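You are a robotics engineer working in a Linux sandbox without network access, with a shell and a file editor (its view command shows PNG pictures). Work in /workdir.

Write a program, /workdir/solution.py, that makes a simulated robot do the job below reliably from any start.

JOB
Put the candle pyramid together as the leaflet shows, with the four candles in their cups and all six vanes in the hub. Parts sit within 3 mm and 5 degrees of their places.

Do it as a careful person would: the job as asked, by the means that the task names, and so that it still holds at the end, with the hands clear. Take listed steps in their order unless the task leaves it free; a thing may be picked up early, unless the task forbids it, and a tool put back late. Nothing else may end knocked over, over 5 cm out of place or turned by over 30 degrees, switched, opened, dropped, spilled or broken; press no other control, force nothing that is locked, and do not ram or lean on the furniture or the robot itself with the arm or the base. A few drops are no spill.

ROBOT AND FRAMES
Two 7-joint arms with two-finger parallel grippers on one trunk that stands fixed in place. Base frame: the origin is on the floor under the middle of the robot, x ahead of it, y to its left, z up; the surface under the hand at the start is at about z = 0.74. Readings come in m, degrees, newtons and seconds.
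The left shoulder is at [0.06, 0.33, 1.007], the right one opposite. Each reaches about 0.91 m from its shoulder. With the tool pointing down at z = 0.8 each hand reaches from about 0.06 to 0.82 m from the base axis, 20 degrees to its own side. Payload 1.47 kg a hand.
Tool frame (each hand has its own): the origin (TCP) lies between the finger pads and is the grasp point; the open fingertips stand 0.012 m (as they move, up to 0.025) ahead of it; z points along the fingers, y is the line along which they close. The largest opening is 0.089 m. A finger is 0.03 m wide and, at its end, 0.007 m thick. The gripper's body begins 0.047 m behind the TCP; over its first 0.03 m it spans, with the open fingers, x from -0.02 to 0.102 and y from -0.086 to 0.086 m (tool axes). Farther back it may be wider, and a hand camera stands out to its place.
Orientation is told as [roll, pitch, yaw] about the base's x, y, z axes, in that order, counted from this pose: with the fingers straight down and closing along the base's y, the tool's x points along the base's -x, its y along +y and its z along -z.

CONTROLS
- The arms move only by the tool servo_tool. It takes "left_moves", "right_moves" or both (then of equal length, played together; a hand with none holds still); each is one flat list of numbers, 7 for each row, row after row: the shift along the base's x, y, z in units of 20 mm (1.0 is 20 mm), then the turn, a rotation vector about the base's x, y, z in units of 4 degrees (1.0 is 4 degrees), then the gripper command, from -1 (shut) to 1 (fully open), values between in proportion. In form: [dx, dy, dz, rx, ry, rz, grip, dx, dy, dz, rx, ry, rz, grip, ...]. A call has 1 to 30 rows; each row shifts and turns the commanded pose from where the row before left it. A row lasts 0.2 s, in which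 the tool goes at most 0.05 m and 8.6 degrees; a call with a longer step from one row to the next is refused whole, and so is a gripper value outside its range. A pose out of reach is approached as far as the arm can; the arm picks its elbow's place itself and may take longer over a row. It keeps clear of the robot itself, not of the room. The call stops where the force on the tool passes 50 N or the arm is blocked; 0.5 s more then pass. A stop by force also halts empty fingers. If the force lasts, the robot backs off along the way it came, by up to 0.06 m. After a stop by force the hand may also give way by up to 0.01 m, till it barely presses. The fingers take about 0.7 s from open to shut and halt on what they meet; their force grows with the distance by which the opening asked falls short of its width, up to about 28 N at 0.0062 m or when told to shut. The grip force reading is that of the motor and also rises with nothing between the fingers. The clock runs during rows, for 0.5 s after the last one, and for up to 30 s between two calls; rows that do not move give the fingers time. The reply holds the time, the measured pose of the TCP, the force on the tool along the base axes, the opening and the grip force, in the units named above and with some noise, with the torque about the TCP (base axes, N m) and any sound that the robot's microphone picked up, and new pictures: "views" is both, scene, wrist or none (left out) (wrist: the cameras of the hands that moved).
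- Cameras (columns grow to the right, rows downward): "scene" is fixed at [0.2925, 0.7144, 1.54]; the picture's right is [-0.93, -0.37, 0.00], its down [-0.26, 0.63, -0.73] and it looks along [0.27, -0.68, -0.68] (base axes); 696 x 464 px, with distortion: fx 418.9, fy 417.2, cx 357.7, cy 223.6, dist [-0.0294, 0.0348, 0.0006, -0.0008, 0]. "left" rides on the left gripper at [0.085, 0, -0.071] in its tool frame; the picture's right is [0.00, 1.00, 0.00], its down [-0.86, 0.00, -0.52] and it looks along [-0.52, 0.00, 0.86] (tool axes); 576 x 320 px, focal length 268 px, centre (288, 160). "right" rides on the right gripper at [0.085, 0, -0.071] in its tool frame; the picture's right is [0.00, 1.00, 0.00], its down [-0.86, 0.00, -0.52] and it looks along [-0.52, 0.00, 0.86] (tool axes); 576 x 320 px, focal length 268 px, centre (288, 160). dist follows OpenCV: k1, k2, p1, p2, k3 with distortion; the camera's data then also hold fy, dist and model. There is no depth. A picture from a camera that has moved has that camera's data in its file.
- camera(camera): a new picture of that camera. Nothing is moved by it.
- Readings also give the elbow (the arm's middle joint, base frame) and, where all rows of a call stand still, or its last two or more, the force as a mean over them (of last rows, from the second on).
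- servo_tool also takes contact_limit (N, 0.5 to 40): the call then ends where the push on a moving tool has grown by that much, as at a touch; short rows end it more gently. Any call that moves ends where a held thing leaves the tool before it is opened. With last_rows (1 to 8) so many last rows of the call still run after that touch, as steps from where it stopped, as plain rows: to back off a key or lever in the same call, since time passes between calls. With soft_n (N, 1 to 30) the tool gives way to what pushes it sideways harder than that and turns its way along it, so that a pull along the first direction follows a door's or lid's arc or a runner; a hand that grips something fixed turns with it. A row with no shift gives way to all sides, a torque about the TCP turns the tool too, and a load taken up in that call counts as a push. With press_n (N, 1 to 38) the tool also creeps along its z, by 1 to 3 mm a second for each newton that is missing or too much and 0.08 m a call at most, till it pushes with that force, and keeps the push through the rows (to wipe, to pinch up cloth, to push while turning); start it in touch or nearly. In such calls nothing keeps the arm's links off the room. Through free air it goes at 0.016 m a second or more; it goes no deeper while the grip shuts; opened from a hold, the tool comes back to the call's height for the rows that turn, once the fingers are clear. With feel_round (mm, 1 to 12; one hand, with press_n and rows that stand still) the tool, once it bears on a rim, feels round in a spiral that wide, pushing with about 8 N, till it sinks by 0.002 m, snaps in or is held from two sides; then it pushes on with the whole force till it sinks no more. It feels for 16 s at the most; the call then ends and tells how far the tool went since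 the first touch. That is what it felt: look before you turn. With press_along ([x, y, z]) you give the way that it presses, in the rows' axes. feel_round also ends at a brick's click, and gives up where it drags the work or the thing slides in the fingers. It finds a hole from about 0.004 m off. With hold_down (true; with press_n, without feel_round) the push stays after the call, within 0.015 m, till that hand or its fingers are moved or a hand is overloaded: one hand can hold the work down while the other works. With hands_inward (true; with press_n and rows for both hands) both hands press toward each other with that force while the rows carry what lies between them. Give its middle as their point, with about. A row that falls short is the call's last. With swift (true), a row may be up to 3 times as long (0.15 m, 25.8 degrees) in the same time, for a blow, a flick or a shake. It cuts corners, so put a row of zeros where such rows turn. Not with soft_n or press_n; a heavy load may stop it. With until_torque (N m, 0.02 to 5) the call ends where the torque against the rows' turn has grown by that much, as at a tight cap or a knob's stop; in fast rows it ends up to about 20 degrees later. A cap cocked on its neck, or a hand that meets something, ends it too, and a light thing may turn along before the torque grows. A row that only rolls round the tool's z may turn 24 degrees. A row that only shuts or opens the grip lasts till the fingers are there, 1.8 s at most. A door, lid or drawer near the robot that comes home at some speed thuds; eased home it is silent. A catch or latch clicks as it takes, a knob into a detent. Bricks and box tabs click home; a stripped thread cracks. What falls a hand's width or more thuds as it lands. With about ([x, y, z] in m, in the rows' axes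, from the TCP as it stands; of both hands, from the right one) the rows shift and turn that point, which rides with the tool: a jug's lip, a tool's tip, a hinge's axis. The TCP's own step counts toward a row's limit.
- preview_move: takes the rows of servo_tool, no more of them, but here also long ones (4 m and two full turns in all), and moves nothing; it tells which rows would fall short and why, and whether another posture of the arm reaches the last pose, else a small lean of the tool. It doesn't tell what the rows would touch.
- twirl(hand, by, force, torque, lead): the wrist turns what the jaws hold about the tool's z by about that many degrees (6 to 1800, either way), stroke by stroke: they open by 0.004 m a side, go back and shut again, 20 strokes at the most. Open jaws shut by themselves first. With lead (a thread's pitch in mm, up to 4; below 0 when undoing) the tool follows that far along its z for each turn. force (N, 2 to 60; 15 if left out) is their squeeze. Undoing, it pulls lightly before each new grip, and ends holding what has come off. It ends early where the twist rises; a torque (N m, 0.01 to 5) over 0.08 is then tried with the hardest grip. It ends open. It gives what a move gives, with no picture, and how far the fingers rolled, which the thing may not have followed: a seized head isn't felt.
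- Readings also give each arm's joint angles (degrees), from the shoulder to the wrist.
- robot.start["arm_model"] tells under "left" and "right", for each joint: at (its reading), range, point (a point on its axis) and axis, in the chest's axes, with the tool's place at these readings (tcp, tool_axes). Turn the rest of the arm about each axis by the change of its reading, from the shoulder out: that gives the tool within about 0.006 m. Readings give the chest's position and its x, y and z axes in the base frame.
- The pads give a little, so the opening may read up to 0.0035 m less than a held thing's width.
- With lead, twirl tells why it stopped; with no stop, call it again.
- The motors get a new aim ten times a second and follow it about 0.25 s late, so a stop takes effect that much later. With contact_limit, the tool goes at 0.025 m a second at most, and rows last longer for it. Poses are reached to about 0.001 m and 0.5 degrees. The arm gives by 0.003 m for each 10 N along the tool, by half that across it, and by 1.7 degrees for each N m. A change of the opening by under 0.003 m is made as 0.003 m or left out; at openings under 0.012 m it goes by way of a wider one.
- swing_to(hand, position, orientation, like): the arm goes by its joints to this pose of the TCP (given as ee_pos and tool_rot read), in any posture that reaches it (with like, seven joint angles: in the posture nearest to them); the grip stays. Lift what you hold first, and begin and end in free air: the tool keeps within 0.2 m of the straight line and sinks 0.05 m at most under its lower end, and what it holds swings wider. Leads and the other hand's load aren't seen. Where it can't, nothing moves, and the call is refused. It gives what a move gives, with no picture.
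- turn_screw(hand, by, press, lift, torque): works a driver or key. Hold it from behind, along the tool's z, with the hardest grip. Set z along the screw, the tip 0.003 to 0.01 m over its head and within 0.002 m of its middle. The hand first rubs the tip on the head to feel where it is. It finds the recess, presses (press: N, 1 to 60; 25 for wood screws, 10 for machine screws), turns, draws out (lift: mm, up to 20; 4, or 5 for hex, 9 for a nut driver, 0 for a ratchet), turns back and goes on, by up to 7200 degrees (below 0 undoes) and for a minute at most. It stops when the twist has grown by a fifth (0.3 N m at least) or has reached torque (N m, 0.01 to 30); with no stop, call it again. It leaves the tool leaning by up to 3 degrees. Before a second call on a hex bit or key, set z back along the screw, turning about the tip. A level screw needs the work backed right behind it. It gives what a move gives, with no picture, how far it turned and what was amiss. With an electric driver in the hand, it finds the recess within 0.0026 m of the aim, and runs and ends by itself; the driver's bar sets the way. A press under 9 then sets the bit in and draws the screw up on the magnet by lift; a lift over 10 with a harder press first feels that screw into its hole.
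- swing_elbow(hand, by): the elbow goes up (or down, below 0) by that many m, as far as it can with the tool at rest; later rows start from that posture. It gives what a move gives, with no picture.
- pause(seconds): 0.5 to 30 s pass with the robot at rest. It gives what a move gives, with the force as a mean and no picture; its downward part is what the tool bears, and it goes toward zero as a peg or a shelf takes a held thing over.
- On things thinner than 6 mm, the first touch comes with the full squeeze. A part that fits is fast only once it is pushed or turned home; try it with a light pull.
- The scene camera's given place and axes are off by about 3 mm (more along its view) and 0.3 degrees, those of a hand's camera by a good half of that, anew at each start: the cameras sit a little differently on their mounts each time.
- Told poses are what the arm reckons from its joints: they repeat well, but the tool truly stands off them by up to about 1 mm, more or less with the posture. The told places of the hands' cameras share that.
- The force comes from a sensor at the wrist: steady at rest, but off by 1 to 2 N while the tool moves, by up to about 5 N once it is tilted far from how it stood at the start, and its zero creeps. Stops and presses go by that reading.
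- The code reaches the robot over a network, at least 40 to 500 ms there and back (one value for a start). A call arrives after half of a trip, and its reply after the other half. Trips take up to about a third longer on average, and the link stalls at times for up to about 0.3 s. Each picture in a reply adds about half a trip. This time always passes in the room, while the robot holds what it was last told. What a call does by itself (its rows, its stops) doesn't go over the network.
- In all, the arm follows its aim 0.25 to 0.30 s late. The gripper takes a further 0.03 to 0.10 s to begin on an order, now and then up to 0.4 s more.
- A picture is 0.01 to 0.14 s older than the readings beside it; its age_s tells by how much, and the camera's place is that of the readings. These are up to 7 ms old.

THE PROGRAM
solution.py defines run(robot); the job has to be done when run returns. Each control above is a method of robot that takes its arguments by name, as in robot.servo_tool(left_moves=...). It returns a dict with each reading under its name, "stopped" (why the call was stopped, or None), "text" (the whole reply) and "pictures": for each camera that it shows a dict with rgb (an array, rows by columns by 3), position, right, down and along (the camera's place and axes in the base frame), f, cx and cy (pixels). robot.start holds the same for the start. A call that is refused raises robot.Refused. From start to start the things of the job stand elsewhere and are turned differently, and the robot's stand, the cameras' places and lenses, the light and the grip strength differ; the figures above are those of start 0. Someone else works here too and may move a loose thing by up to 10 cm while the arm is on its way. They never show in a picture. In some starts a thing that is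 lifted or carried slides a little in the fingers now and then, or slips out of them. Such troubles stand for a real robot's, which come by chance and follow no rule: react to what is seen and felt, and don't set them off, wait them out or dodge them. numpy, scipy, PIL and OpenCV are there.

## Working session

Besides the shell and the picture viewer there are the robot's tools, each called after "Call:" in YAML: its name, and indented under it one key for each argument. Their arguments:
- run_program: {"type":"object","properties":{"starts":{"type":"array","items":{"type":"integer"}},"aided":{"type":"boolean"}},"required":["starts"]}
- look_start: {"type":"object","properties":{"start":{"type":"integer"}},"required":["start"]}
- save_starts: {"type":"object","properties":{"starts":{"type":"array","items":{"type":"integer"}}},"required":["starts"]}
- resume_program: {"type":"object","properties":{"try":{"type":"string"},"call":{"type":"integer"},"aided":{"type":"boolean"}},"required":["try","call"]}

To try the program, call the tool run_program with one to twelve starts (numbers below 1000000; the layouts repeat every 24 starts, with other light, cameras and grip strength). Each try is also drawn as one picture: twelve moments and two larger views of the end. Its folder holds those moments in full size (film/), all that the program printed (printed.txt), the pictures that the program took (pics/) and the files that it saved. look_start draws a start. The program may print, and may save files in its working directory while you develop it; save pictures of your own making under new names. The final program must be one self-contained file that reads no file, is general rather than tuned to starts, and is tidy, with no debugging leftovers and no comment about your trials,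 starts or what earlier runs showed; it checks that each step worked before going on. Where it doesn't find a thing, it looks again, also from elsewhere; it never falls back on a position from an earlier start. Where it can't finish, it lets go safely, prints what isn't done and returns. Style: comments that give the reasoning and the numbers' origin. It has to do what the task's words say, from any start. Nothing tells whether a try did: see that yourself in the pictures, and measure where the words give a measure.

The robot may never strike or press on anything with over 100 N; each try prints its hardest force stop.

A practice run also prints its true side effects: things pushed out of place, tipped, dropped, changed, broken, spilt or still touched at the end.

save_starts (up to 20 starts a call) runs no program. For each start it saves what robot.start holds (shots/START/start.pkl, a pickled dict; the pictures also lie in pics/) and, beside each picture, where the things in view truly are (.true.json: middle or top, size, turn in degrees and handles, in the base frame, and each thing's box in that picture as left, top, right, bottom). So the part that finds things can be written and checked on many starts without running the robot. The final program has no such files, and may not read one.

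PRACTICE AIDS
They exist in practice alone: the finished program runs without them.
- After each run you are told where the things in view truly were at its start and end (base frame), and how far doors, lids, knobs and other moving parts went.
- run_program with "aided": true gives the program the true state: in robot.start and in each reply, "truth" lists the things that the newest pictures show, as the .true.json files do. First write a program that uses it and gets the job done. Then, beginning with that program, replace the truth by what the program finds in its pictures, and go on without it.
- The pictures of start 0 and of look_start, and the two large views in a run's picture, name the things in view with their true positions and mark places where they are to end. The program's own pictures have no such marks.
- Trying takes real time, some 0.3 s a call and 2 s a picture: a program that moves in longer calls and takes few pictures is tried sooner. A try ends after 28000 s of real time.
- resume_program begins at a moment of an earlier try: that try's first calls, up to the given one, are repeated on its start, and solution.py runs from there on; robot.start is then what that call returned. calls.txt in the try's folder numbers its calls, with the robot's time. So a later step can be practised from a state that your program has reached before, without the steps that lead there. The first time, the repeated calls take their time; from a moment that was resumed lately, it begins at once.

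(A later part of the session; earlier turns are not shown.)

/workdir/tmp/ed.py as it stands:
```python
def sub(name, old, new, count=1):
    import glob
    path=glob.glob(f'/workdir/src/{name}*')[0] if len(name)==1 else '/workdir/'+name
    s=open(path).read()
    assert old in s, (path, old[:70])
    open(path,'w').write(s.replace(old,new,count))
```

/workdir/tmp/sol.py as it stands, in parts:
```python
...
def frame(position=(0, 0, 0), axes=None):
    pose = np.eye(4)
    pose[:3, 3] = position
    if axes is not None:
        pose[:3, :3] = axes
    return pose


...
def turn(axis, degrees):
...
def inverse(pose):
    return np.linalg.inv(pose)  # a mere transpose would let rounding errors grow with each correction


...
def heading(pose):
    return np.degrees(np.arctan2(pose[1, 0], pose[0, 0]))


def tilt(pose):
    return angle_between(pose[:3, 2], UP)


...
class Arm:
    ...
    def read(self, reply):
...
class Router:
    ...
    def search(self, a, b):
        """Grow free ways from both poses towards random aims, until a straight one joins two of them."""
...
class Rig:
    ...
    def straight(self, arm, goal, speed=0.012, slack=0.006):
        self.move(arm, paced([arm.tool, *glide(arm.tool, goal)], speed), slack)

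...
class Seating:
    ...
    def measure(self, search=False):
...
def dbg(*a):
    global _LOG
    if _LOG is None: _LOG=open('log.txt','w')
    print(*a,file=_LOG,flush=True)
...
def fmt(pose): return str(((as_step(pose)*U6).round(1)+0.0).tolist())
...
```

```bash
cd /workdir && grep -h "SEATED pillar" runs/0{27,31}_*/log.txt | cut -c1-60 | paste - - ; cat dev/stop.py; grep -B12 -m1 "SEATED pillar" runs/031_start49/log.txt | cut -c1-160; grep -h "rows" runs/031_*/log.txt | awk '$3<=5' | head -20 | cut -c1-120
```

```text
   SEATED pillar [0.0, -0.2, -1.1, 0.1, 0.0, 0.0] 0.737381	   SEATED pillar [0.0, 0.1, -1.1, 0.1, 0.1, 0.0] 0.72605276
   SEATED pillar [-0.1, 0.0, -0.8, -0.4, -0.1, 0.0] 0.716427	   SEATED pillar [0.1, -0.1, -0.3, -0.3, -0.3, 0.0] 0.712965
   SEATED pillar [0.2, -0.1, -1.4, 0.0, 0.0, 0.0] 0.7502467	   SEATED pillar [0.1, 0.0, -0.9, 0.3, -0.4, 0.0] 0.7248359
   SEATED pillar [0.5, 0.2, -0.8, -0.1, -0.2, 0.0] 0.7130596	   SEATED pillar [0.1, -0.1, -1.3, -0.1, 0.1, 0.0] 0.7715387
   SEATED pillar [-0.1, 0.1, -1.5, -0.2, -0.1, 0.0] 0.732780	   SEATED pillar [-0.2, -0.1, -0.6, -0.1, 0.1, 0.0] 0.718990
   SEATED pillar [-0.1, -0.2, -1.3, 0.3, -0.1, 0.0] 0.756082	   SEATED pillar [0.1, 0.1, -0.6, -0.1, -0.3, 0.0] 0.7360621
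   SEATED pillar [-0.1, 0.0, -1.1, 0.1, 0.1, 0.0] 0.7946399	   SEATED pillar [-0.2, -0.1, -0.8, 0.1, 0.1, 0.0] 0.7866919
   SEATED pillar [0.1, -0.1, -1.3, 0.1, 0.0, 0.0] 0.68093526	   SEATED pillar [0.1, -0.1, -0.7, -0.2, -0.1, 0.0] 0.637322
   SEATED pillar [-0.1, 0.3, -0.9, 0.0, -0.2, 0.0] 0.7323085	   SEATED pillar [0.0, 0.1, -0.6, 0.0, 0.2, 0.0] 0.73024315
   SEATED pillar [0.2, -0.1, -1.3, 0.1, 0.3, 0.0] 0.7283098	   SEATED pillar [0.0, -0.2, -0.8, 0.0, 0.0, 0.0] 0.75297624
   SEATED pillar [-0.2, -0.1, -1.1, -0.2, 0.1, 0.0] 0.707385	   SEATED pillar [0.0, 0.3, -0.5, 0.1, -0.2, 0.0] 0.7436437
   SEATED pillar [0.0, 0.3, -1.1, 0.2, 0.3, 0.0] 0.72049075	   SEATED pillar [0.0, -0.2, -1.1, 0.0, -0.1, 0.0] 0.7904078
   SEATED pillar [-0.1, 0.1, -1.0, 0.2, -0.1, 0.0] 0.7856207	   SEATED pillar [0.2, 0.2, -0.6, 0.0, -0.3, 0.0] 0.73786813
class _Done(Exception): pass
_cp=checkpoint;_run=run;_first=[]
def checkpoint(rig):
    _cp(rig);n=sum(bool(p.seat) for p in rig.parts);_first.append(n)
    if n>_first[0]: raise _Done()
def run(robot):
    try: _run(robot)
    except _Done: pass
         rows right 20 err [-0.6, -0.1, -2.1, -0.1, 0.0, 0.0] F [0. 0. 1.] w 17.7  stopped in row 20 (right hand): the force on the tool changed by as much as t
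   lowered: [-0.5, 0.0, -0.9, 0.1, 0.2, -0.3] F [0. 0. 1.]
         rows right 2 err [0.1, -0.1, 0.2, 0.1, 0.0, 0.0] F [-0.4  0.2  0.1] w 17.7   t 309.1
    fit 21 views [42, 43] offs [[-0.4, -0.6, -0.1]]
       pillar    sup 0.61 n 499 fill 0.83 d [-0.4, -0.2, -0.1, -0.1, 0.1, 0.0] T [1.0, -0.6, -0.0] tilt 0.1/1.0
       base      sup 0.69 n 951 fill 0.66 d [0.3, 0.0, 1.4, 0.1, 0.1, 0.0] T [0.8, 0.2, 0.9] tilt 0.1/0.0
   measured [0.0, 0.0, -0.1, 0.0, 0.2, -0.3] F [-0.4  0.2  0.1]
         rows right 3 err [0.0, 0.0, 0.0, 0.0, 0.0, 0.0] F [-0.4  0.1  0.3] w 35.7   t 312.0
         rows right 11 err [-0.3, 0.8, 0.3, 0.0, 0.0, 0.0] F [-0.1  0.1  0. ] w 35.7   t 315.0
    fit 22 views [44, 45] offs [[-0.0, -0.8, -0.4]]
       pillar    sup 0.68 n 525 fill 0.96 d [0.1, -0.1, -1.3, 0.1, 0.0, 0.0] T [0.6, 0.2, 0.0] tilt 0.1/0.0
       base      sup 0.69 n 989 fill 0.67 d [-0.2, -0.3, 1.5, 0.1, 0.0, -0.1] T [0.4, 0.4, 1.0] tilt 0.1/0.0
   SEATED pillar [0.1, -0.1, -1.3, 0.1, 0.0, 0.0] 0.68093526
         rows right 4 err [-0.4, 0.1, 0.1, 0.0, 0.0, 0.0] F [-0.2  0.1 -0.1] w 88.7 ELB [  76. -147.  -37.]  t 1.4
         rows right 4 err [0.0, -0.1, -0.5, 0.1, 0.1, 0.3] F [-0.3  0.2  0. ] w 88.7   t 12.4
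         rows left 5 err [-0.7, 0.2, 0.2, -0.3, 0.0, 0.0] F [-0.2  0.1  0.2] w 88.7   t 14.1
         rows right 3 err [0.0, 0.0, 0.0, 0.0, 0.0, 0.0] F [-0.6  0.2 -0.2] w 88.7   t 15.3
         rows left 3 err [0.1, -0.1, 0.0, 0.0, 0.0, 0.0] F [ 0.   0.1 -0.2] w 88.7   t 34.7
         rows right 3 err [-0.1, 0.1, 0.1, 0.0, 0.0, 0.0] F [-0.2  0.2  0.1] w 33.9   t 96.0
         rows right 3 err [-0.1, -0.2, 0.0, 0.0, 0.0, 0.0] F [-0.2  0.4 -0.1] w 88.7   t 114.2
         rows left 3 err [0.0, 0.0, 0.0, 0.0, 0.0, 0.0] F [-0.1 -0.5 -0.2] w 88.7   t 133.7
         rows right 3 err [0.8, -0.2, -0.3, -0.1, 0.0, 0.1] F [0.3 0.1 0.7] w 6.1   t 176.9
         rows right 2 err [-0.1, -0.2, -0.1, 0.0, 0.0, 0.0] F [-0.2 -0.1 -0.1] w 6.1   t 198.0
         rows right 3 err [0.0, -0.1, 0.1, -0.5, 0.1, 0.2] F [-0.5  0.4  0.4] w 24.1   t 199.8
         rows right 5 err [-0.5, 0.3, -0.5, -0.3, 0.0, 0.0] F [-0.3  0.1  0.1] w 53.9   t 222.2
         rows right 3 err [0.0, -0.1, -0.1, 0.0, 0.0, 0.0] F [-0.2 -0.2  0.2] w 31.3   t 226.8
         rows right 3 err [0.5, -0.4, -0.1, 0.0, 0.0, 0.0] F [0. 0. 0.] w 0.0   t 236.7
         rows right 3 err [0.1, -0.1, -0.1, 0.0, 0.0, 0.0] F [-0.3  0.5 -0.1] w 88.7 ELB [-42. -67.  -8.]  t 242.4
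         rows right 1 err [-0.2, -0.4, 0.2, 0.0, 0.0, 0.0] F [0.6 0.  0. ] w 88.7 ELB [-43. -69.  -9.]  t 261.8
         rows left 3 err [-0.1, 0.1, -0.2, 0.0, 0.0, 0.0] F [-0.3 -0.2 -0.1] w 88.7 ELB [-45.  74. -10.]  t 263.1
         rows left 1 err [-0.3, 0.3, 0.2, 0.0, 0.0, 0.0] F [-0.3  0.   0. ] w 88.7   t 282.7
         rows right 3 err [0.4, 0.1, -0.1, 0.2, -0.4, 0.0] F [0.  0.  0.2] w 48.1   t 302.9
         rows left 3 err [-0.3, -0.2, 0.1, 0.0, 0.0, 0.0] F [-1.6  0.8  0.1] w 31.9   t 325.8
```

```bash
cd /workdir && for f in runs/0{1,2,3}*/log.txt; do grep -B2 "measured" $f | grep -o "pillar .*tilt.*" | sed 's/.*tilt //'; done | sort | uniq -c | awk '{printf "%s x%s; ",$2,$1}'; cat tmp/ed.py
```

```text
0.0/0.0 x3; 0.0/1.0 x2; 0.1/0.0 x25; 0.1/1.0 x3; 0.1/180.0 x1; 0.2/0.0 x36; 0.2/1.0 x3; 0.2/179.0 x1; 0.2/180.0 x1; 0.3/0.0 x21; 0.3/1.0 x2; 0.3/180.0 x2; 0.4/0.0 x14; 0.4/1.0 x4; 0.5/0.0 x11; 0.5/1.0 x3; 0.5/180.0 x2; 0.6/0.0 x3; 0.6/1.0 x3; 0.7/0.0 x3; 0.7/1.0 x5; 0.7/180.0 x1; 0.8/180.0 x1; 0.9/0.0 x1; 0.9/1.0 x2; 1.0/178.0 x1; 1.1/1.0 x1; 1.4/180.0 x1; def sub(name, old, new, count=1):
    import glob
    path=glob.glob(f'/workdir/src/{name}*')[0] if len(name)==1 else '/workdir/'+name
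    s=open(path).read()
    assert old in s, (path, old[:70])
    open(path,'w').write(s.replace(old,new,count))
```

```bash
cd /workdir && python3 - <<'E'
import glob,re
for f in sorted(glob.glob('runs/0[23]*/log.txt')):
    L=open(f).read().splitlines()
    for i,l in enumerate(L):
        if 'SEATED pillar' in l:
            m=[j for j in range(i-14,i) if 'measured' in L[j]]
            if not m: continue
            j=m[-1];t=re.search(r'tilt (.*)',L[j-2]);lo=[k for k in range(j-14,j) if 'lowered' in L[k]]
            if t and not t.group(1).endswith(('/0.0','/180.0')): print(f[5:-8],t.group(1),'lowered',L[lo[-1]].split(']')[0].split(',')[3:5] if lo else '',L[j].strip()[9:],'after',l.split(']')[0].split(',')[3:5],L[j-3].split('offs')[1])
E
```

```text
020_start2 0.7/1.0 lowered [' 0.2', ' 0.7'] [0.1, 0.0, -1.0, 0.1, 0.7, 0.2] F [ 0.1 -0.4  2.3] after [' 0.0', ' -0.4']  [[-0.1, -0.1, 0.2]]
020_start6 0.7/1.0 lowered [' 0.0', ' 0.2'] [0.0, 0.3, -0.8, -0.3, 0.6, 0.0] F [ 0.1 -0.2  2.2] after [' -0.1', ' -0.3']  [[1.1, 0.6, 0.1]]
021_start10 0.5/1.0 lowered [' 0.0', ' -0.4'] [-0.1, 0.1, -0.9, -0.2, -0.4, 0.0] F [-0.1  0.   2.5] after [' 0.0', ' -0.2']  [[1.1, 0.4, 1.0]]
021_start13 0.2/1.0 lowered [' 0.3', ' -0.3'] [0.2, -0.4, -1.1, 0.1, -0.2, 0.0] F [-0.6  0.3  2.3] after [' 0.1', ' 0.0']  [[-1.0, 1.4, -0.4]]
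022_start31 0.6/1.0 lowered [' -0.2', ' 0.1'] [0.1, -0.2, -0.8, -0.4, -0.5, 0.2] F [-0.3 -0.1  2.4] after [' 0.0', ' -0.3']  [[1.0, -0.3, -0.7]]
022_start39 0.4/1.0 lowered [' 0.0', ' -0.3'] [0.4, 0.3, -0.7, 0.2, -0.4, 0.2] F [-0.2 -0.6  3.4] after [' 0.1', ' 0.2']  [[-0.1, 0.4, 0.3]]
022_start39 1.1/1.0 lowered [' 0.1', ' 0.0'] [0.2, 0.0, 0.1, 0.6, 0.7, 0.1] F [0.1 0.2 0.4] after [' 0.1', ' 0.5']  [[-0.8, 0.4, 0.0]]
027_start11 0.6/1.0 lowered [' 0.3', ' -0.1'] [0.0, 0.0, -0.7, 0.6, 0.2, -0.1] F [-0.8  0.6  2.6] after [' 0.1', ' 0.0']  [[-0.4, -0.3, 0.2]]
027_start19 0.7/1.0 lowered [' 0.3', ' 0.0'] [0.0, 0.2, -0.2, 0.5, -0.5, 0.0] F [ 0.2  0.1 -0.3] after [' 0.3', ' -0.4']  [[-0.2, -0.8, 0.4]]
027_start21 0.2/1.0 lowered [' -0.2', ' 0.0'] [0.0, -0.3, -0.1, 0.1, -0.2, 0.3] F [-0.7  1.   3.3] after [' -0.1', ' 0.1']  [[-0.2, 1.5, -0.3]]
031_start48 0.5/1.0 lowered [' -0.2', ' 0.4'] [-0.1, 0.2, -0.1, -0.1, 0.5, -0.3] F [-0.1 -0.3  0. ] after [' 0.1', ' 0.1']  [[-0.4, -1.4, 0.9]]
031_start49 0.1/1.0 lowered [' 0.1', ' 0.2'] [0.0, 0.0, -0.1, 0.0, 0.2, -0.3] F [-0.4  0.2  0.1] after [' 0.1', ' 0.0']  [[-0.4, -0.6, -0.1]]
031_start49 1.0/178.0 lowered [' 0.2', ' 0.7'] [-0.4, 0.5, 0.5, 0.2, 1.0, 0.2] F [-0.2 -0.1 -0.5] after [' -0.2', ' -0.1']  [[0.3, -1.0, 0.5]]
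031_start54 0.6/1.0 lowered [' -0.2', ' -0.5'] [0.1, 0.2, -1.4, -0.2, -0.5, 0.0] F [ 0.9 -0.5  3. ] after [' 0.2', ' 0.3']  [[0.0, -0.2, 1.6]]
031_start55 0.7/1.0 lowered [' 0.3', ' -0.2'] [-0.1, 0.1, -0.2, 0.3, -0.5, 0.2] F [-0.7  0.8  0.8] after [' 0.2', ' -0.1']  [[0.8, -0.7, -0.1]]
031_start55 0.2/1.0 lowered [' -0.4', ' 0.0'] [0.1, 0.3, -0.8, -0.2, 0.0, 0.2] F [-0.4 -0.1  2.5] after [' 0.0', ' -0.3']  [[0.7, -0.4, -0.6]]
```

```bash
cd /workdir && python3 - <<'E'
import sys;sys.path.insert(0,'tmp')
from ed import sub
sub('h','''    def put_in(self):
''','''    def set_upright(self):
        """A pillar that is let go with a lean of over half a degree may rock itself out of its socket.
        The pictures tell the lean to about 0.2 degrees."""
        for _ in range(3):
            stance = inverse(self.seat.pose) @ self.part.pose
            if tilt(stance) < 0.2:
                break
            upright = self.seat.pose @ frame(stance[:3, 3]) @ turn("z", heading(stance))
            self.rig.straight(self.arm, upright @ inverse(self.arm.hold))
            self.measure()
            dbg("   upright", fmt(inverse(self.seat.pose) @ self.part.pose), "F", self.arm.force.round(1))  #D

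    def put_in(self):
''')
sub('h','''        if self.part.kind == "vane":
            self.seat.local''','''        if self.part.kind == "pillar":
            self.set_upright()
        if self.part.kind == "vane":
            self.seat.local''')
E
python3 build.py; sed -n 120,349p src/f_plan.py
```

```text
    if tilt(part.pose) < 10 and over_mat(part) > 0.003:
        return []  # a part that is taken askew jams in its holder
    random = np.random.default_rng(0)
    points, normals = carry(part.pose, part.shape.surface[0]), part.shape.surface[1] @ part.pose[:3, :3].T
    chosen = random.choice(len(points), count)
    y = unit(normals[chosen] + random.normal(0, 0.2, (count, 3))) * random.choice((-1, 1), (count, 1))
    z = unit(y * y[:, 2:] - UP)
    lean = np.radians(random.uniform(-60, 60, (count, 1)))
    z = np.cos(lean) * z + np.sin(lean) * np.cross(y, z)
    tips = np.tile(np.eye(4), (count, 1, 1))
    tips[:, :3, :3] = np.stack([np.cross(y, z), y, z], axis=2)
    tips[:, :3, 3] = points[chosen] + tips[:, :3, 0] * random.uniform(-0.013, 0.013, (count, 1)) + z * 0.012
    tips = tips[np.abs(y[:, 2]) < 0.7]
    tips = tips[np.min([arm.posture(tips @ shift(z=-0.025)).strain for arm in rig.arms], axis=0) < 1][:4000]

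    def between_pads(pose, inset):
        local = carry(inverse(pose), points)
        return local[(np.abs(local[:, 0]) < 0.015 - inset) & (local[:, 2] < -inset) & (local[:, 2] > inset - 0.04)]

    found = []
    for pose in tips:
        across = between_pads(pose, 0)[:, 1]
        corners = list(itertools.product((-0.015, 0.015), (across.min() - 0.013, across.max() + 0.013), [0]))
        pose = shift(z=max(0, TABLE + 0.0012 - carry(pose, corners)[:, 2].min())) @ pose
        inner, outer = between_pads(pose, 0.0015), between_pads(pose, -0.0015)
        if len(inner) < 20:
            continue
        low, high = inner[:, 1].min(), inner[:, 1].max()
        sides = inner[inner[:, 1] < low + 0.001][:, ::2], inner[inner[:, 1] > high - 0.001][:, ::2]
        askew = cdist(*sides).min() / (high - low + 0.002)
        if askew < 0.3 and np.ptp(outer[:, 1]) - 0.003 < high - low < 0.06:
            width = np.ceil((high - low) / 0.003) * 0.003  # few sizes, so that many are checked at once
            tool = inverse(part.pose) @ pose @ shift(y=(low + high) / 2, z=-fingertip(width))
            price = 2 + 5 * askew + 4 / np.sqrt(min(map(len, sides)))
            found.append(Grip(tool, width, width + 0.011, None, price, rough=True))
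    return [grip for grip in found if grip.clears(part.shape)]


def station_costs(rig, arm, part, poses, choices, lift, releasing=False):
    """What it costs to take or leave the part at each pose (columns) with each grip (rows),
    coming straight along the fingers and lifting straight up, the other arm at rest."""
    prices = np.zeros((len(choices), len(poses)))
    tools = poses[None] @ np.array([grip.tool for grip in choices]).reshape(-1, 1, 4, 4)
    shut = np.array([grip.width for grip in choices])
    wide = np.array([grip.release if releasing else grip.opening for grip in choices])
    stages = [(tools, wide), (tools, shut)]
    stages += [(tools @ shift(z=-STAND_OFF * share), wide) for share in (1, 0.6, 0.3)]
    stages += [(shift(z=lift * share) @ tools, shut) for share in (1, 0.6, 0.3)]
    for stage, openings in stages:
        for opening in set(openings):
            open_ones = np.isfinite(prices) & (openings == opening)[:, None]
            if open_ones.any():
                price = rig.cost(arm, stage[open_ones], opening, ignore=[part],
                                 other_tool=(rig.other(arm).rest, FULL_OPENING))
                prices[open_ones] = np.maximum(prices[open_ones], price)
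    return prices + 3 * rig.times_failed(arm, tools)


def seat_costs(rig, arm, part, seats, choices):
    """Costs by grip, seat and spin."""
    poses = np.concatenate([seat.pose @ spins(part.kind) for seat in seats])
    prices = station_costs(rig, arm, part, poses, choices, seats[0].depth + HOVER, releasing=True)
    return prices.reshape(len(choices), len(seats), -1)


def ranked(prices):
    """The indices of the finite prices, the cheapest first."""
    order = np.argsort(prices, axis=None, kind="stable")[:np.isfinite(prices).sum()]
    return list(zip(*np.unravel_index(order, prices.shape)))


def hands_apart(first, second):
    """The spare room between two open hands on one part, the second also on its way in."""
    a, b = hand_spheres(round(first.opening, 3)), hand_spheres(round(second.opening, 3))
    need = (a[:, 3] + a[:, 4])[:, None] + b[:, 3] + b[:, 4]
    return min((cdist(carry(first.tool @ shift(z=-out), a[:, :3]), carry(second.tool @ shift(z=-back), b[:, :3]))
                - need).min() for out, back in ((0, 0), (0, 0.025), (0.025, 0)))


def meetings(rig, part, giver, first, second):
    """Poses of the part at which one hand can pass it to the other, the best first.
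    They are low and away from the pyramid, so that a part that slips does no harm."""
    taker, base = rig.other(giver), rig.one("base").pose[:2, 3]
    spots = np.array(list(itertools.product((0.3, 0.38, 0.46, 0.54), np.arange(-0.24, 0.25, 0.08), (0.92, 1.0, 1.1))))
    spots = spots[np.linalg.norm(spots[:, :2] - base, axis=1) > 0.17]
    turns = Rotation.random(300, random_state=0).as_matrix()
    poses = np.tile(np.eye(4), (len(spots) * len(turns), 1, 1))
    poses[:, :3, 3], poses[:, :3, :3] = np.repeat(spots, len(turns), axis=0), np.tile(turns, (len(spots), 1, 1))
    poses = poses @ frame(-part.shape.middle)
    pairs = ((giver, first), (taker, second))
    for arm, grip in pairs:  # the fingers point down or level, never back at their own shoulder
        along = (poses @ grip.tool)[:, :3, 2]
        poses = poses[(along[:, 2] < 0.1) & (along[:, 1] * arm.side < 0.3) & (along[:, 0] > -0.4)]
    prices = 4 * (poses[:, 2, 3] - 0.9)
    for arm, grip in pairs:
        for back in (0, STAND_OFF):
            strain = arm.posture(poses @ grip.tool @ shift(z=-back)).strain
            prices += np.where(strain < 0.85, strain ** 2, np.inf)
    wanted = min(0.015, hands_apart(first, second) - 0.001)
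    for (index,) in ranked(prices)[:100]:
        pose = poses[index]
        if all(rig.room(arm, np.array([pose @ grip.tool, pose @ grip.tool @ shift(z=-STAND_OFF)]), grip.opening,
                        ignore=[part], other_tool=(pose @ theirs.tool, theirs.opening)).min() > wanted
               for (arm, grip), (_, theirs) in (pairs, pairs[::-1])):
            yield pose


def mat_poses(rig, part, grip):
    """Poses in which the part would lie firmly on a free spot of the mat, away from its
    edges. Of those that look the same, the one is taken that has the hand uppermost."""
    rests = [min(rest @ symmetries(part.kind), key=lambda pose: (pose @ grip.tool)[2, 2]) for rest in FIRM.get(part.kind, [FLAT])]
    poses = np.array([shift(x, y, TABLE) @ turn("z", angle) @ frame(-carry(rest, part.shape.middle) * (1, 1, 0)) @ rest
                      for x in np.arange(max(0.32, rig.mat[0][0] + 0.08), 0.7, 0.07) for y in np.arange(-0.4, 0.41, 0.08)
                      for rest in rests for angle in range(0, 360, 30)])
    points = np.array([carry(pose, part_spheres(part.kind)) for pose in poses])
    spare = np.full(points.shape[:2], np.inf)
    for other in rig.parts:
        if other is not part:
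            local = carry(inverse(other.pose), points.reshape(-1, 3))
            spare = np.minimum(spare, other.shape.distance(local, np.full(len(local), 0.03)).reshape(spare.shape))
    return poses[spare.min(axis=1) > 0.025]


@dataclass
class Plan:
    price: float
    part: Part
    arm: Arm
    grip: Grip
    second: Grip = None  # the other hand's grip, if the part is passed on
    stop: np.ndarray = None  # its pose on the mat, if it is first laid down somewhere handier


class Planner:
    """Ways to bring a part to one of the free seats for its kind."""
    PASSING, LAYING_DOWN = 2.5, 4.0  # the prices of these detours

    def __init__(self, rig, part, seats):
        """Without seats, every grip that a part can be seated with is taken to work."""
        self.rig, self.kind = rig, part.kind
        finals = [grip for grip in grips(part.kind) if grip.release]
        self.placing = {arm: dict(zip(finals, seat_costs(rig, arm, part, seats, finals).min(axis=(1, 2))
                                      if seats else np.zeros(len(finals)))) for arm in rig.arms}

    def takes(self, part, pose, rough=False):
        """(price, arm, grip, turn) for each way of taking the part up from this pose, the best first."""
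        choices, turns = (rough_grips(self.rig, part), [np.eye(4)]) if rough else (grips(self.kind), symmetries(self.kind))
        found = []
        for arm in self.rig.arms:
            prices = station_costs(self.rig, arm, part, pose @ turns, choices, LIFT)
            found += [(prices[g, t] + choices[g].price, arm, choices[g], turns[t]) for g, t in ranked(prices)]
        return sorted(found, key=lambda take: take[0])

    def direct(self, part, takes):
        return [Plan(price + self.placing[arm].get(grip, np.inf), part, arm, grip.spun(spin))
                for price, arm, grip, spin in takes]

    def passed(self, part, takes, under):
        """The best plan with a handover that costs less than `under`, in a list."""
        options = []
        for price, arm, grip, spin in takes[:60]:
            seconds = sorted(((cost + second.price, second) for second, cost in self.placing[self.rig.other(arm)].items()),
                             key=lambda pair: pair[0])
            options += [Plan(price + cost + self.PASSING, part, arm, grip.spun(spin), second.spun(other_spin))
                        for cost, second in seconds[:12] if price + cost + self.PASSING < under
                        for other_spin in spins(self.kind)[::1 + len(spins(self.kind)) // 8]]
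        roomy = (plan for plan in sorted(options, key=lambda plan: plan.price)[:3000]
                 if hands_apart(plan.grip, plan.second) > 0.003)
        workable = (plan for plan in itertools.islice(roomy, 25)
                    if next(meetings(self.rig, part, plan.arm, plan.grip, plan.second), None) is not None)
        return list(itertools.islice(workable, 1))

    def from_pose(self, part, pose, under=np.inf):
        """The takes at this pose, and the plans that need no stop on the mat."""
        takes = self.takes(part, pose)
        found = self.direct(part, takes)
        return takes, found + self.passed(part, takes, min([under] + [plan.price for plan in found]))

    def laid_down(self, part, takes, under):
        """A plan with a stop on the mat that costs less than `under`, in a list."""
        random, found = np.random.default_rng(len(self.rig.failures)), []
        for price, arm, grip, spin in takes[:18:6]:
            grip = grip.spun(spin)
            poses = mat_poses(self.rig, part, grip)
            putting = station_costs(self.rig, arm, part, shift(z=0.002) @ poses, [grip], LIFT)[0] + price + self.LAYING_DOWN
            # The easiest spots are much alike, so chance spreads the ones that are tried.
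            for (index,) in ranked(putting + random.uniform(0, 3, len(poses)))[:12]:
                if putting[index] < under:
                    onward = self.from_pose(part, poses[index], under - putting[index])[1]
                    total = putting[index] + min((plan.price for plan in onward), default=np.inf)
                    if total < under:
                        under, found = total, [Plan(total, part, arm, grip, stop=poses[index])]
        return found

    def plans(self, parts):
        """The best few plans for any of these parts. Detours are looked at when nothing is easy."""
        found, takes = [], {}

        def cheapest():
            return min((plan.price for plan in found), default=np.inf)

        for part in parts:
            takes[part], more = self.from_pose(part, part.pose, cheapest())
            found += more
        for part in parts:
            if cheapest() > 7:
                rough = self.takes(part, part.pose, rough=True)
                ways = sorted(takes[part] + rough, key=lambda take: take[0])
                found += self.passed(part, rough, cheapest())
                found += self.laid_down(part, ways, cheapest())
        return sorted((plan for plan in found if plan.price < np.inf), key=lambda plan: plan.price)[:12]


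def early_move(rig, part):
    """A plan that lays a part somewhere handier, if the finished pyramid would stand in its way."""
    planner, pyramid = Planner(rig, part, []), Part("pyramid", rig.one("base").pose)

    def ways():
        found = planner.takes(part, part.pose)
        if not found or found[0][0] > 5:
            found = sorted(found + planner.takes(part, part.pose, rough=True), key=lambda take: take[0])
        return found

    now = ways()
    rig.parts.append(pyramid)
    later = ways()
    hindered = now and (not later or later[0][0] > now[0][0] + 3)
    found = planner.laid_down(part, now, np.inf) if hindered else []
    rig.parts.remove(pyramid)
    return found
```

Call:
run_program:
  starts: [3027,3029,3030,3031,3032,3010,3011,3012]
  aided: true

```text
start 3027: the program ran to its end; ended at 1397 s after 636 calls; force stops 0; side effects: none; picture: runs/041_start3027/film.png
truly, at the start (base frame, m): pyramid base middle [0.448, -0.117, 0.764], turned 41.0 degrees; turntable middle [0.84, -0.173, 0.848], turned -115.0 degrees; wooden fir tree middle [0.482, -0.476, 0.777], turned 76.0 degrees; pillar middle [0.695, -0.382, 0.825], turned -111.0 degrees; pillar middle [0.677, -0.429, 0.825], turned -111.0 degrees; bridge bar middle [0.46, 0.18, 0.747], turned -75.0 degrees; candle middle [0.54, -0.34, 0.781], turned -100.0 degrees; candle middle [0.585, -0.347, 0.781], turned -100.0 degrees; candle middle [0.532, -0.385, 0.781], turned -100.0 degrees; candle middle [0.577, -0.393, 0.781], turned -100.0 degrees; vane hub middle [0.571, 0.207, 0.765], turned -74.0 degrees; vane middle [0.669, 0.409, 0.753], turned 22.0 degrees; vane middle [0.718, 0.317, 0.763], turned -2.0 degrees; vane middle [0.717, 0.265, 0.763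], turned -2.0 degrees; vane middle [0.715, 0.213, 0.763], turned -2.0 degrees; vane middle [0.437, 0.344, 0.753], turned 180.0 degrees
truly, at the end (base frame, m): pyramid base middle [0.448, -0.117, 0.764], turned 41.0 degrees; turntable middle [0.447, -0.117, 0.872], turned -29.0 degrees; wooden fir tree middle [0.448, -0.118, 0.855], turned 108.0 degrees; pillar middle [0.507, -0.066, 0.844], turned 9.0 degrees; pillar middle [0.389, -0.169, 0.844], turned -94.0 degrees; bridge bar middle [0.448, -0.117, 0.914], turned -139.0 degrees; candle middle [0.443, -0.034, 0.799], turned -8.0 degrees; candle middle [0.367, -0.102, 0.799], turned 168.0 degrees; candle middle [0.453, -0.2, 0.799], turned 93.0 degrees; candle middle [0.53, -0.132, 0.799], turned -62.0 degrees; vane hub middle [0.446, -0.117, 0.966], turned -78.0 degrees; vane middle [0.462, -0.194, 0.966], turned -78.0 degrees; vane middle [0.387, -0.17, 0.965], turned -138.0 degrees; vane middle [0.371, -0.092, 0.965], turned 162.0 degrees
The candle pyramid is put together.

start 3029: the program ran to its end; ended at 1351 s after 759 calls; force stops 0; side effects: none; picture: runs/041_start3029/film.png
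truly, at the start (base frame, m): pyramid base middle [0.665, 0.038, 0.764], turned -87.0 degrees; turntable middle [0.548, -0.376, 0.848], turned 176.0 degrees; wooden fir tree middle [0.443, 0.048, 0.777], turned -111.0 degrees; pillar middle [0.814, -0.282, 0.825], turned -93.0 degrees; pillar middle [0.811, -0.332, 0.825], turned -93.0 degrees; bridge bar middle [0.535, 0.3, 0.747], turned -87.0 degrees; candle middle [0.543, -0.225, 0.781], turned -69.0 degrees; candle middle [0.586, -0.208, 0.781], turned -69.0 degrees; candle middle [0.56, -0.267, 0.781], turned -69.0 degrees; candle middle [0.603, -0.251, 0.781], turned -69.0 degrees; vane hub middle [0.62, 0.243, 0.765], turned -90.0 degrees; vane middle [0.725, 0.583, 0.753], turned -168.0 degrees; vane middle [0.527, 0.456, 0.753], turned 152.0 degrees; vane middle [0.762, 0.383, 0.763], turned 4.0 degrees; vane middle [0.765, 0.331, 0.763], turned 4.0 degrees; vane middle [0.769, 0.279, 0.763], turned 4.0 degrees
truly, at the end (base frame, m): pyramid base middle [0.665, 0.038, 0.764], turned -87.0 degrees; turntable middle [0.665, 0.038, 0.872], turned 128.0 degrees; wooden fir tree middle [0.665, 0.037, 0.855], turned 100.0 degrees; pillar middle [0.661, 0.116, 0.844], turned -57.0 degrees; pillar middle [0.668, -0.04, 0.844], turned -57.0 degrees; bridge bar middle [0.665, 0.038, 0.914], turned -87.0 degrees; candle middle [0.728, 0.092, 0.799], turned -85.0 degrees; candle middle [0.597, 0.086, 0.799], turned 33.0 degrees; candle middle [0.733, -0.01, 0.799], turned 104.0 degrees; candle middle [0.602, -0.016, 0.799], turned 61.0 degrees; vane hub middle [0.666, 0.039, 0.966], turned 168.0 degrees; vane middle [0.588, 0.055, 0.966], turned 168.0 degrees; vane middle [0.613, -0.021, 0.966], turned -132.0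 degrees; vane middle [0.641, 0.114, 0.965], turned 108.0 degrees; vane middle [0.691, -0.037, 0.966], turned -72.0 degrees; vane middle [0.743, 0.022, 0.965], turned -12.0 degrees
Setback: the vane has rolled over where it was laid down.
The candle pyramid is put together.

start 3030: the program ran to its end; ended at 1345 s after 835 calls; force stops 0; side effects: none; picture: runs/041_start3030/film.png
truly, at the start (base frame, m): pyramid base middle [0.658, -0.006, 0.764], turned -83.0 degrees; turntable middle [0.742, -0.212, 0.854], turned -84.0 degrees; wooden fir tree middle [0.504, -0.198, 0.777], turned 73.0 degrees; pillar middle [0.797, -0.344, 0.825], turned -125.0 degrees; pillar middle [0.768, -0.385, 0.825], turned -125.0 degrees; bridge bar middle [0.42, 0.144, 0.747], turned 50.0 degrees; candle middle [0.472, -0.278, 0.781], turned -111.0 degrees; candle middle [0.514, -0.295, 0.781], turned -111.0 degrees; candle middle [0.455, -0.321, 0.781], turned -111.0 degrees; candle middle [0.498, -0.338, 0.781], turned -111.0 degrees; vane hub middle [0.612, 0.28, 0.765], turned -58.0 degrees; vane middle [0.541, 0.426, 0.754], turned -87.0 degrees; vane middle [0.773, 0.373, 0.763], turned 0.0 degrees; vane middle [0.756, 0.532, 0.753], turned 99.0 degrees; vane middle [0.773, 0.269, 0.763], turned 0.0 degrees; vane middle [0.773, 0.217, 0.763], turned 0.0 degrees
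truly, at the end (base frame, m): pyramid base middle [0.658, -0.006, 0.764], turned -83.0 degrees; turntable middle [0.658, -0.006, 0.872], turned -63.0 degrees; wooden fir tree middle [0.658, -0.005, 0.855], turned -71.0 degrees; pillar middle [0.648, 0.072, 0.844], turned -173.0 degrees; pillar middle [0.668, -0.083, 0.844], turned -99.0 degrees; bridge bar middle [0.658, -0.005, 0.914], turned 97.0 degrees; candle middle [0.717, 0.053, 0.799], turned 165.0 degrees; candle middle [0.73, -0.048, 0.799], turned 65.0 degrees; candle middle [0.6, -0.064, 0.799], turned -22.0 degrees; candle middle [0.586, 0.036, 0.799], turned 85.0 degrees; vane hub middle [0.658, -0.006, 0.966], turned 83.0 degrees; vane middle [0.648, -0.084, 0.966], turned -97.0 degrees; vane middle [0.595, 0.042, 0.965], turned 143.0 degrees; vane middle [0.668, 0.073, 0.965], turned 83.0 degrees; vane middle [0.731, 0.025, 0.965], turned 23.0 degrees; vane middle [0.721, -0.054, 0.966], turned -37.0 degrees
Setback: the vane has rolled over where it was laid down.
Setback: the vane has rolled over where it was laid down.
The candle pyramid is put together.

start 3031: the program ran to its end; ended at 1305 s after 677 calls; force stops 0; side effects: none; picture: runs/041_start3031/film.png
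truly, at the start (base frame, m): pyramid base middle [0.559, -0.1, 0.764], turned -86.0 degrees; turntable middle [0.74, -0.311, 0.854], turned -111.0 degrees; wooden fir tree middle [0.368, -0.131, 0.777], turned -21.0 degrees; pillar middle [0.703, -0.461, 0.825], turned -122.0 degrees; bridge bar middle [0.396, 0.16, 0.747], turned 39.0 degrees; candle middle [0.468, -0.351, 0.781], turned -57.0 degrees; candle middle [0.507, -0.327, 0.781], turned -57.0 degrees; candle middle [0.493, -0.39, 0.781], turned -57.0 degrees; candle middle [0.532, -0.365, 0.781], turned -57.0 degrees; vane hub middle [0.583, 0.166, 0.765], turned -12.0 degrees; vane middle [0.723, 0.325, 0.763], turned 0.0 degrees; vane middle [0.758, 0.439, 0.753], turned 7.0 degrees; vane middle [0.723, 0.221, 0.763], turned 0.0 degrees; vane middle [0.723, 0.169, 0.763], turned 0.0 degrees; vane middle [0.471, 0.29, 0.753], turned 145.0 degrees; vane middle [0.723, 0.065, 0.763], turned 0.0 degrees
truly, at the end (base frame, m): pyramid base middle [0.559, -0.1, 0.764], turned -86.0 degrees; turntable middle [0.559, -0.099, 0.872], turned 170.0 degrees; wooden fir tree middle [0.559, -0.1, 0.855], turned -169.0 degrees; pillar middle [0.554, -0.022, 0.844], turned 167.0 degrees; pillar middle [0.564, -0.178, 0.844], turned -87.0 degrees; bridge bar middle [0.558, -0.1, 0.914], turned 94.0 degrees; candle middle [0.621, -0.045, 0.799], turned 176.0 degrees; candle middle [0.497, -0.155, 0.799], turned 46.0 degrees; candle middle [0.49, -0.053, 0.799], turned 172.0 degrees; candle middle [0.627, -0.147, 0.799], turned -43.0 degrees; vane hub middle [0.559, -0.099, 0.966], turned 95.0 degrees; vane middle [0.63, -0.133, 0.966], turned -25.0 degrees; candle block middle [0.5, -0.358, 0.75], turned -57.0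 degrees
The candle pyramid is put together.

start 3032: the program ran to its end; ended at 1491 s after 809 calls; force stops 0; side effects: none; picture: runs/041_start3032/film.png
truly, at the start (base frame, m): pyramid base middle [0.655, -0.048, 0.764], turned -85.0 degrees; turntable middle [0.906, -0.214, 0.848], turned 31.0 degrees; wooden fir tree middle [0.521, -0.252, 0.777], turned -177.0 degrees; pillar middle [0.708, -0.407, 0.825], turned -67.0 degrees; pillar middle [0.727, -0.453, 0.825], turned -67.0 degrees; bridge bar middle [0.38, 0.132, 0.747], turned 90.0 degrees; candle middle [0.517, -0.326, 0.781], turned -93.0 degrees; candle middle [0.563, -0.328, 0.781], turned -93.0 degrees; candle middle [0.515, -0.371, 0.781], turned -93.0 degrees; candle middle [0.561, -0.374, 0.781], turned -93.0 degrees; vane hub middle [0.615, 0.166, 0.765], turned -101.0 degrees; vane middle [0.789, 0.407, 0.753], turned -101.0 degrees; vane middle [0.622, 0.358, 0.753], turned -40.0 degrees; vane middle [0.773, 0.271, 0.763], turned 0.0 degrees; vane middle [0.773, 0.219, 0.763], turned 0.0 degrees; vane middle [0.773, 0.167, 0.763], turned 0.0 degrees
truly, at the end (base frame, m): pyramid base middle [0.655, -0.048, 0.764], turned -85.0 degrees; turntable middle [0.656, -0.048, 0.872], turned 70.0 degrees; wooden fir tree middle [0.656, -0.048, 0.855], turned 87.0 degrees; pillar middle [0.662, -0.126, 0.844], turned 80.0 degrees; pillar middle [0.648, 0.03, 0.844], turned -115.0 degrees; bridge bar middle [0.655, -0.048, 0.914], turned -85.0 degrees; candle middle [0.716, 0.008, 0.799], turned -168.0 degrees; candle middle [0.724, -0.093, 0.799], turned -85.0 degrees; candle middle [0.594, -0.105, 0.799], turned -22.0 degrees; candle middle [0.585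, -0.003, 0.799], turned 101.0 degrees; vane hub middle [0.656, -0.048, 0.966], turned -129.0 degrees; vane middle [0.706, 0.013, 0.965], turned 51.0 degrees; vane middle [0.606, -0.109, 0.966], turned -129.0 degrees; vane middle [0.734, -0.061, 0.965], turned -9.0 degrees; vane middle [0.629, 0.026, 0.965], turned 111.0 degrees; vane middle [0.684, -0.122, 0.966], turned -69.0 degrees
Setback: the vane has rolled over where it was laid down.
Setback: the vane has rolled over where it was laid down.
The candle pyramid is put together.

start 3010: the program ran to its end; ended at 1428 s after 882 calls; force stops 0; side effects: none; picture: runs/041_start3010/film.png
truly, at the start (base frame, m): pyramid base middle [0.627, -0.099, 0.764], turned -87.0 degrees; turntable middle [0.89, -0.262, 0.848], turned -73.0 degrees; wooden fir tree middle [0.394, -0.446, 0.777], turned -119.0 degrees; pillar middle [0.721, -0.47, 0.825], turned -111.0 degrees; pillar middle [0.703, -0.517, 0.825], turned -111.0 degrees; bridge bar middle [0.498, 0.125, 0.747], turned -86.0 degrees; candle middle [0.508, -0.335, 0.781], turned -97.0 degrees; candle middle [0.553, -0.341, 0.781], turned -97.0 degrees; candle middle [0.502, -0.381, 0.781], turned -97.0 degrees; candle middle [0.547, -0.387, 0.781], turned -97.0 degrees; vane hub middle [0.392, 0.037, 0.765], turned -104.0 degrees; vane middle [0.765, 0.325, 0.763], turned 1.0 degrees; vane middle [0.766, 0.273, 0.763], turned 1.0 degrees; vane middle [0.778, 0.439, 0.753], turned 56.0 degrees; vane middle [0.767, 0.169, 0.763], turned 1.0 degrees; vane middle [0.545, 0.316, 0.753], turned 71.0 degrees
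truly, at the end (base frame, m): pyramid base middle [0.627, -0.099, 0.764], turned -87.0 degrees; turntable middle [0.627, -0.099, 0.872], turned -37.0 degrees; wooden fir tree middle [0.627, -0.1, 0.855], turned 160.0 degrees; pillar middle [0.623, -0.021, 0.844], turned -133.0 degrees; pillar middle [0.63, -0.177, 0.844], turned -71.0 degrees; bridge bar middle [0.627, -0.099, 0.914], turned -87.0 degrees; candle middle [0.694, -0.147, 0.799], turned -35.0 degrees; candle middle [0.559, -0.051, 0.799], turned 4.0 degrees; candle middle [0.69, -0.045, 0.799], turned -113.0 degrees; candle middle [0.564, -0.153, 0.799], turned 58.0 degrees; vane hub middle [0.627, -0.1, 0.966], turned 64.0 degrees; vane middle [0.592, -0.171, 0.965], turned -116.0 degrees; vane middle [0.583, -0.034, 0.966], turned 124.0 degrees; vane middle [0.671, -0.165, 0.965], turned -56.0 degrees; vane middle [0.662, -0.029, 0.966], turned 64.0 degrees; vane middle [0.548, -0.105, 0.966], turned -176.0 degrees
Setback: the hub isn't where it was seen.
Setback: the vane has rolled over where it was laid down.
Setback: the vane has rolled over where it was laid down.
The candle pyramid is put together.

start 3011: the program ran to its end; ended at 1077 s after 649 calls; force stops 0; side effects: none; picture: runs/041_start3011/film.png
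truly, at the start (base frame, m): pyramid base middle [0.544, 0.008, 0.764], turned -90.0 degrees; turntable middle [0.698, -0.216, 0.854], turned -106.0 degrees; wooden fir tree middle [0.445, -0.163, 0.777], turned -43.0 degrees; pillar middle [0.776, -0.337, 0.825], turned -111.0 degrees; pillar middle [0.758, -0.384, 0.825], turned -111.0 degrees; bridge bar middle [0.441, 0.31, 0.747], turned 76.0 degrees; candle middle [0.539, -0.329, 0.781], turned -87.0 degrees; candle middle [0.585, -0.326, 0.781], turned -87.0 degrees; candle middle [0.542, -0.375, 0.781], turned -87.0 degrees; candle middle [0.588, -0.372, 0.781], turned -87.0 degrees; vane hub middle [0.584, 0.344, 0.765], turned 1.0 degrees; vane middle [0.688, 0.511, 0.753], turned -45.0 degrees; vane middle [0.723, 0.373, 0.763], turned 0.0 degrees; vane middle [0.723, 0.321, 0.763], turned 0.0 degrees; vane middle [0.723, 0.269, 0.763], turned 0.0 degrees; vane middle [0.723, 0.217, 0.763], turned 0.0 degrees
truly, at the end (base frame, m): pyramid base middle [0.544, 0.008, 0.764], turned -90.0 degrees; turntable middle [0.544, 0.009, 0.872], turned -81.0 degrees; wooden fir tree middle [0.544, 0.009, 0.855], turned 0.0 degrees; pillar middle [0.544, 0.086, 0.844], turned -165.0 degrees; pillar middle [0.545, -0.07, 0.844], turned -75.0 degrees; bridge bar middle [0.544, 0.008, 0.914], turned 90.0 degrees; candle middle [0.61, -0.043, 0.799], turned -130.0 degrees; candle middle [0.61, 0.06, 0.799], turned 142.0 degrees; candle middle [0.48, -0.043, 0.799], turned 143.0 degrees; candle middle [0.479, 0.059, 0.799], turned 85.0 degrees; vane hub middle [0.543, 0.009, 0.966], turned -180.0 degrees; vane middle [0.503, 0.077, 0.965], turned 120.0 degrees; vane middle [0.504, -0.06, 0.966], turned -120.0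 degrees; vane middle [0.622, 0.01, 0.966], turned 0.0 degrees; vane middle [0.583, 0.078, 0.965], turned 60.0 degrees; vane middle [0.583, -0.059, 0.966], turned -60.0 degrees
The candle pyramid is put together.

start 3012: the program ran to its end; ended at 1459 s after 800 calls; force stops 0; side effects: none; picture: runs/041_start3012/film.png
truly, at the start (base frame, m): pyramid base middle [0.544, -0.011, 0.764], turned -93.0 degrees; turntable middle [0.672, -0.221, 0.854], turned -80.0 degrees; wooden fir tree middle [0.571, -0.343, 0.777], turned 92.0 degrees; pillar middle [0.676, -0.36, 0.825], turned -62.0 degrees; pillar middle [0.7, -0.404, 0.825], turned -62.0 degrees; bridge bar middle [0.379, 0.278, 0.747], turned 141.0 degrees; candle middle [0.448, -0.167, 0.781], turned -125.0 degrees; candle middle [0.486, -0.193, 0.781], turned -125.0 degrees; candle middle [0.422, -0.204, 0.781], turned -125.0 degrees; candle middle [0.46, -0.231, 0.781], turned -125.0 degrees; vane hub middle [0.567, 0.176, 0.765], turned -83.0 degrees; vane middle [0.848, 0.527, 0.753], turned 12.0 degrees; vane middle [0.525, 0.497, 0.753], turned 91.0 degrees; vane middle [0.578, 0.366, 0.753], turned 69.0 degrees; vane middle [0.723, 0.269, 0.763], turned 0.0 degrees; vane middle [0.736, -0.085, 0.753], turned -120.0 degrees
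truly, at the end (base frame, m): pyramid base middle [0.544, -0.011, 0.764], turned -93.0 degrees; turntable middle [0.543, -0.011, 0.872], turned 170.0 degrees; wooden fir tree middle [0.542, -0.011, 0.855], turned -9.0 degrees; pillar middle [0.54, -0.089, 0.844], turned 43.0 degrees; pillar middle [0.547, 0.067, 0.844], turned -33.0 degrees; bridge bar middle [0.543, -0.01, 0.914], turned -93.0 degrees; candle middle [0.611, 0.037, 0.799], turned 54.0 degrees; candle middle [0.607, -0.065, 0.799], turned -179.0 degrees; candle middle [0.476, -0.059, 0.799], turned 34.0 degrees; candle middle [0.481, 0.043, 0.799], turned 40.0 degrees; vane hub middle [0.542, -0.011, 0.966], turned -138.0 degrees; vane middle [0.559, -0.088, 0.966], turned -78.0 degrees; vane middle [0.525, 0.066, 0.966], turned 102.0 degrees; vane middle [0.483, -0.064, 0.965], turned -138.0 degrees; vane middle [0.617, -0.035, 0.966], turned -18.0 degrees; vane middle [0.467, 0.013, 0.965], turned 162.0 degrees
Setback: the vane has rolled over where it was laid down.
The candle pyramid is put together.
```

```bash
cd /workdir && python3 - <<'E'
import glob,re
for f in sorted(glob.glob('runs/041*/log.txt')):
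    L=open(f).read().splitlines()
    for i,l in enumerate(L):
        if 'SEATED pillar' in l:
            j=max(j for j in range(i) if 'measured' in L[j])
            print(f[14:-8],' | '.join(re.search(r'tilt (.*)',L[k-2]).group(1)+' z'+L[k].split(',')[2]+' F'+L[k].split('F')[1].split()[-1] for k in range(j,i) if 'measured' in L[k] or 'upright' in L[k]))
E
grep -h -B9 "TROUBLE the vane has rolled" runs/041_start30{29,30}/log.txt | cut -c1-150
```

```text
3010 0.3/0.0 z -0.1 F-0.4]
3010 0.0/0.0 z -1.3 F0.8]
3011 0.1/0.0 z -1.2 F0.3]
3011 0.2/0.0 z -0.8 F0.5] | 0.1/0.0 z -0.9 F]
3012 0.6/1.0 z 0.4 F] | 0.2/0.0 z 0.1 F-0.7]
3012 0.4/1.0 z -0.9 F0.5] | 0.1/0.0 z -1.0 F-0.5]
3027 0.6/1.0 z 0.0 F0.3] | 0.1/0.0 z 0.1 F0.3] | 0.1/0.0 z 0.1 F0.4]
3027 0.5/0.0 z -0.5 F-0.1] | 0.2/0.0 z 0.1 F-0.2] | 0.2/0.0 z 0.2 F] | 0.0/0.0 z -0.1 F]
3029 0.6/0.0 z 0.0 F-0.5] | 0.2/0.0 z -0.3 F-0.5]
3029 0.3/0.0 z -0.2 F-0.3] | 0.0/0.0 z -0.3 F-0.2]
3030 0.4/0.0 z -0.5 F-0.6] | 0.4/1.0 z -0.5 F-0.8] | 0.5/0.0 z -0.4 F-0.8] | 0.3/1.0 z -0.4 F-1.2]
3030 0.3/0.0 z -1.1 F0.4] | 0.2/0.0 z -1.2 F-0.2]
3031 0.1/0.0 z 0.2 F-0.9]
3031 1.3/1.0 z 0.1 F] | 0.2/0.0 z 0.2 F-1.]
3032 0.3/0.0 z -1.2 F0.7]
3032 0.2/1.0 z -0.9 F1.2]
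         rows left 22 err [-0.1, 0.6, -0.8, 0.0, 0.1, 0.2] F [ 1.1  0.1 -0.2] w 12.0 ELB [ -5.  86. -24.]  t 1115.1
         rows left 1 err [-0.2, 0.1, 0.0, 0.0, 0.0, -0.1] F [ 1.  -0.1 -0.3] w 12.0   t 1116.4
         rows left 14 err [-0.1, -0.3, 0.5, 0.0, 0.0, 0.1] F [ 0.9  0.1 -0.3] w 12.0   t 1119.9
         rows left 10 err [-0.2, -0.1, -0.3, 0.0, 0.2, 0.0] F [1.1 0.6 0.7] w 12.0   t 1122.7
         rows left 4 err [0.3, -0.2, -0.2, 0.0, -0.2, 0.0] F [ 0.8  0.2 -0.5] w 12.0   t 1124.2
         rows left 3 err [0.0, -0.1, 0.0, 0.0, 0.0, 0.0] F [ 0.9  0.2 -0.4] w 27.9   t 1125.8
         rows left 11 err [0.5, 0.5, 0.7, 0.0, 0.0, 0.0] F [ 0.6  0.3 -0.6] w 27.9   t 1128.7
    fit 83 views [160] offs []
       vane      sup 0.13 n 265 fill 0.44 d [-0.5, 0.4, 0.0, -0.7, 1.7, 0.0] T [-12.5, 4.4, -5.4] tilt 34.9/80.0
TROUBLE the vane has rolled over where it was laid down
--
       vane      sup 0.71 n 269 fill 0.90 d [-0.7, 0.1, 0.5, 0.4, 1.3, 0.0] 
         rows left 20 err [0.5, -0.1, -0.1, 0.0, 0.0, -0.2] F [-0.2 -1.1  1.8] w 12.0   t 100.8
         rows left 14 err [-0.1, -0.1, 0.9, 0.0, 0.0, 0.0] F [ 0.  -0.5  2.1] w 12.0   t 104.3
         rows left 10 err [0.3, 0.1, -1.2, 0.0, 0.4, 0.3] F [-0.6 -0.6  3.2] w 12.0   t 106.9
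         rows left 4 err [0.1, -0.5, 0.6, 0.0, -0.2, -0.1] F [ 0.  -0.8  2.2] w 12.0   t 108.3
         rows left 3 err [0.0, 0.0, 0.0, 0.0, 0.0, 0.0] F [ 0.  -0.5  1.5] w 28.0   t 109.7
         rows left 11 err [0.0, 0.5, 0.1, 0.0, 0.0, 0.0] F [ 0.3 -0.4  1.6] w 28.0   t 112.5
    fit 3 views [15] offs []
       vane      sup 0.16 n 282 fill 0.60 d [2.0, 3.9, -0.1, 2.2, 0.2, -2.5] T [3.0, -10.1, -5.5] tilt 32.3/80.0
TROUBLE the vane has rolled over where it was laid down
--
       vane      sup 0.63 n 282 fill 0.85 d [-2.1, 0.1, 1.5, -0.1, 0.0, 0.1] T [-1.2, 0.1, -3.7] tilt 3.4/3.0
         rows left 29 err [-0.4, -0.4, 0.3, 0.1, -0.1, -0.2] F [ 0.5  0.1 -0.6] w 12.0 ELB [ 61.  49. -13.]  t 1048.8
         rows left 14 err [0.1, 0.2, 0.9, 0.0, 0.1, -0.1] F [ 0.8 -0.1 -0.8] w 12.0 ELB [ 67.  57. -17.]  t 1052.3
         rows left 10 err [-0.5, 0.2, -0.3, 0.0, 0.0, 0.0] F [ 0.1  0.1 -0.3] w 12.0 ELB [ 69.  58. -18.]  t 1054.9
         rows left 4 err [0.0, -0.2, 0.1, 0.0, 0.0, 0.0] F [ 0.2  0.3 -0.5] w 12.0 ELB [ 68.  58. -17.]  t 1056.3
         rows left 3 err [0.0, 0.0, 0.0, 0.0, 0.0, 0.0] F [ 0.4  0.3 -0.1] w 28.0 ELB [ 68.  58. -17.]  t 1057.7
         rows left 11 err [0.6, -0.3, -0.1, 0.0, -0.1, -0.1] F [ 0.6  0.3 -0.4] w 28.0 ELB [ 67.  51. -16.]  t 1060.5
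    fit 111 views [176] offs []
       vane      sup 0.12 n 270 fill 0.48 d [-1.2, -2.0, -0.2, 0.0, -0.6, -1.1] T [-3.2, 11.0, -5.6] tilt 34.5/80.0
TROUBLE the vane has rolled over where it was laid down
```

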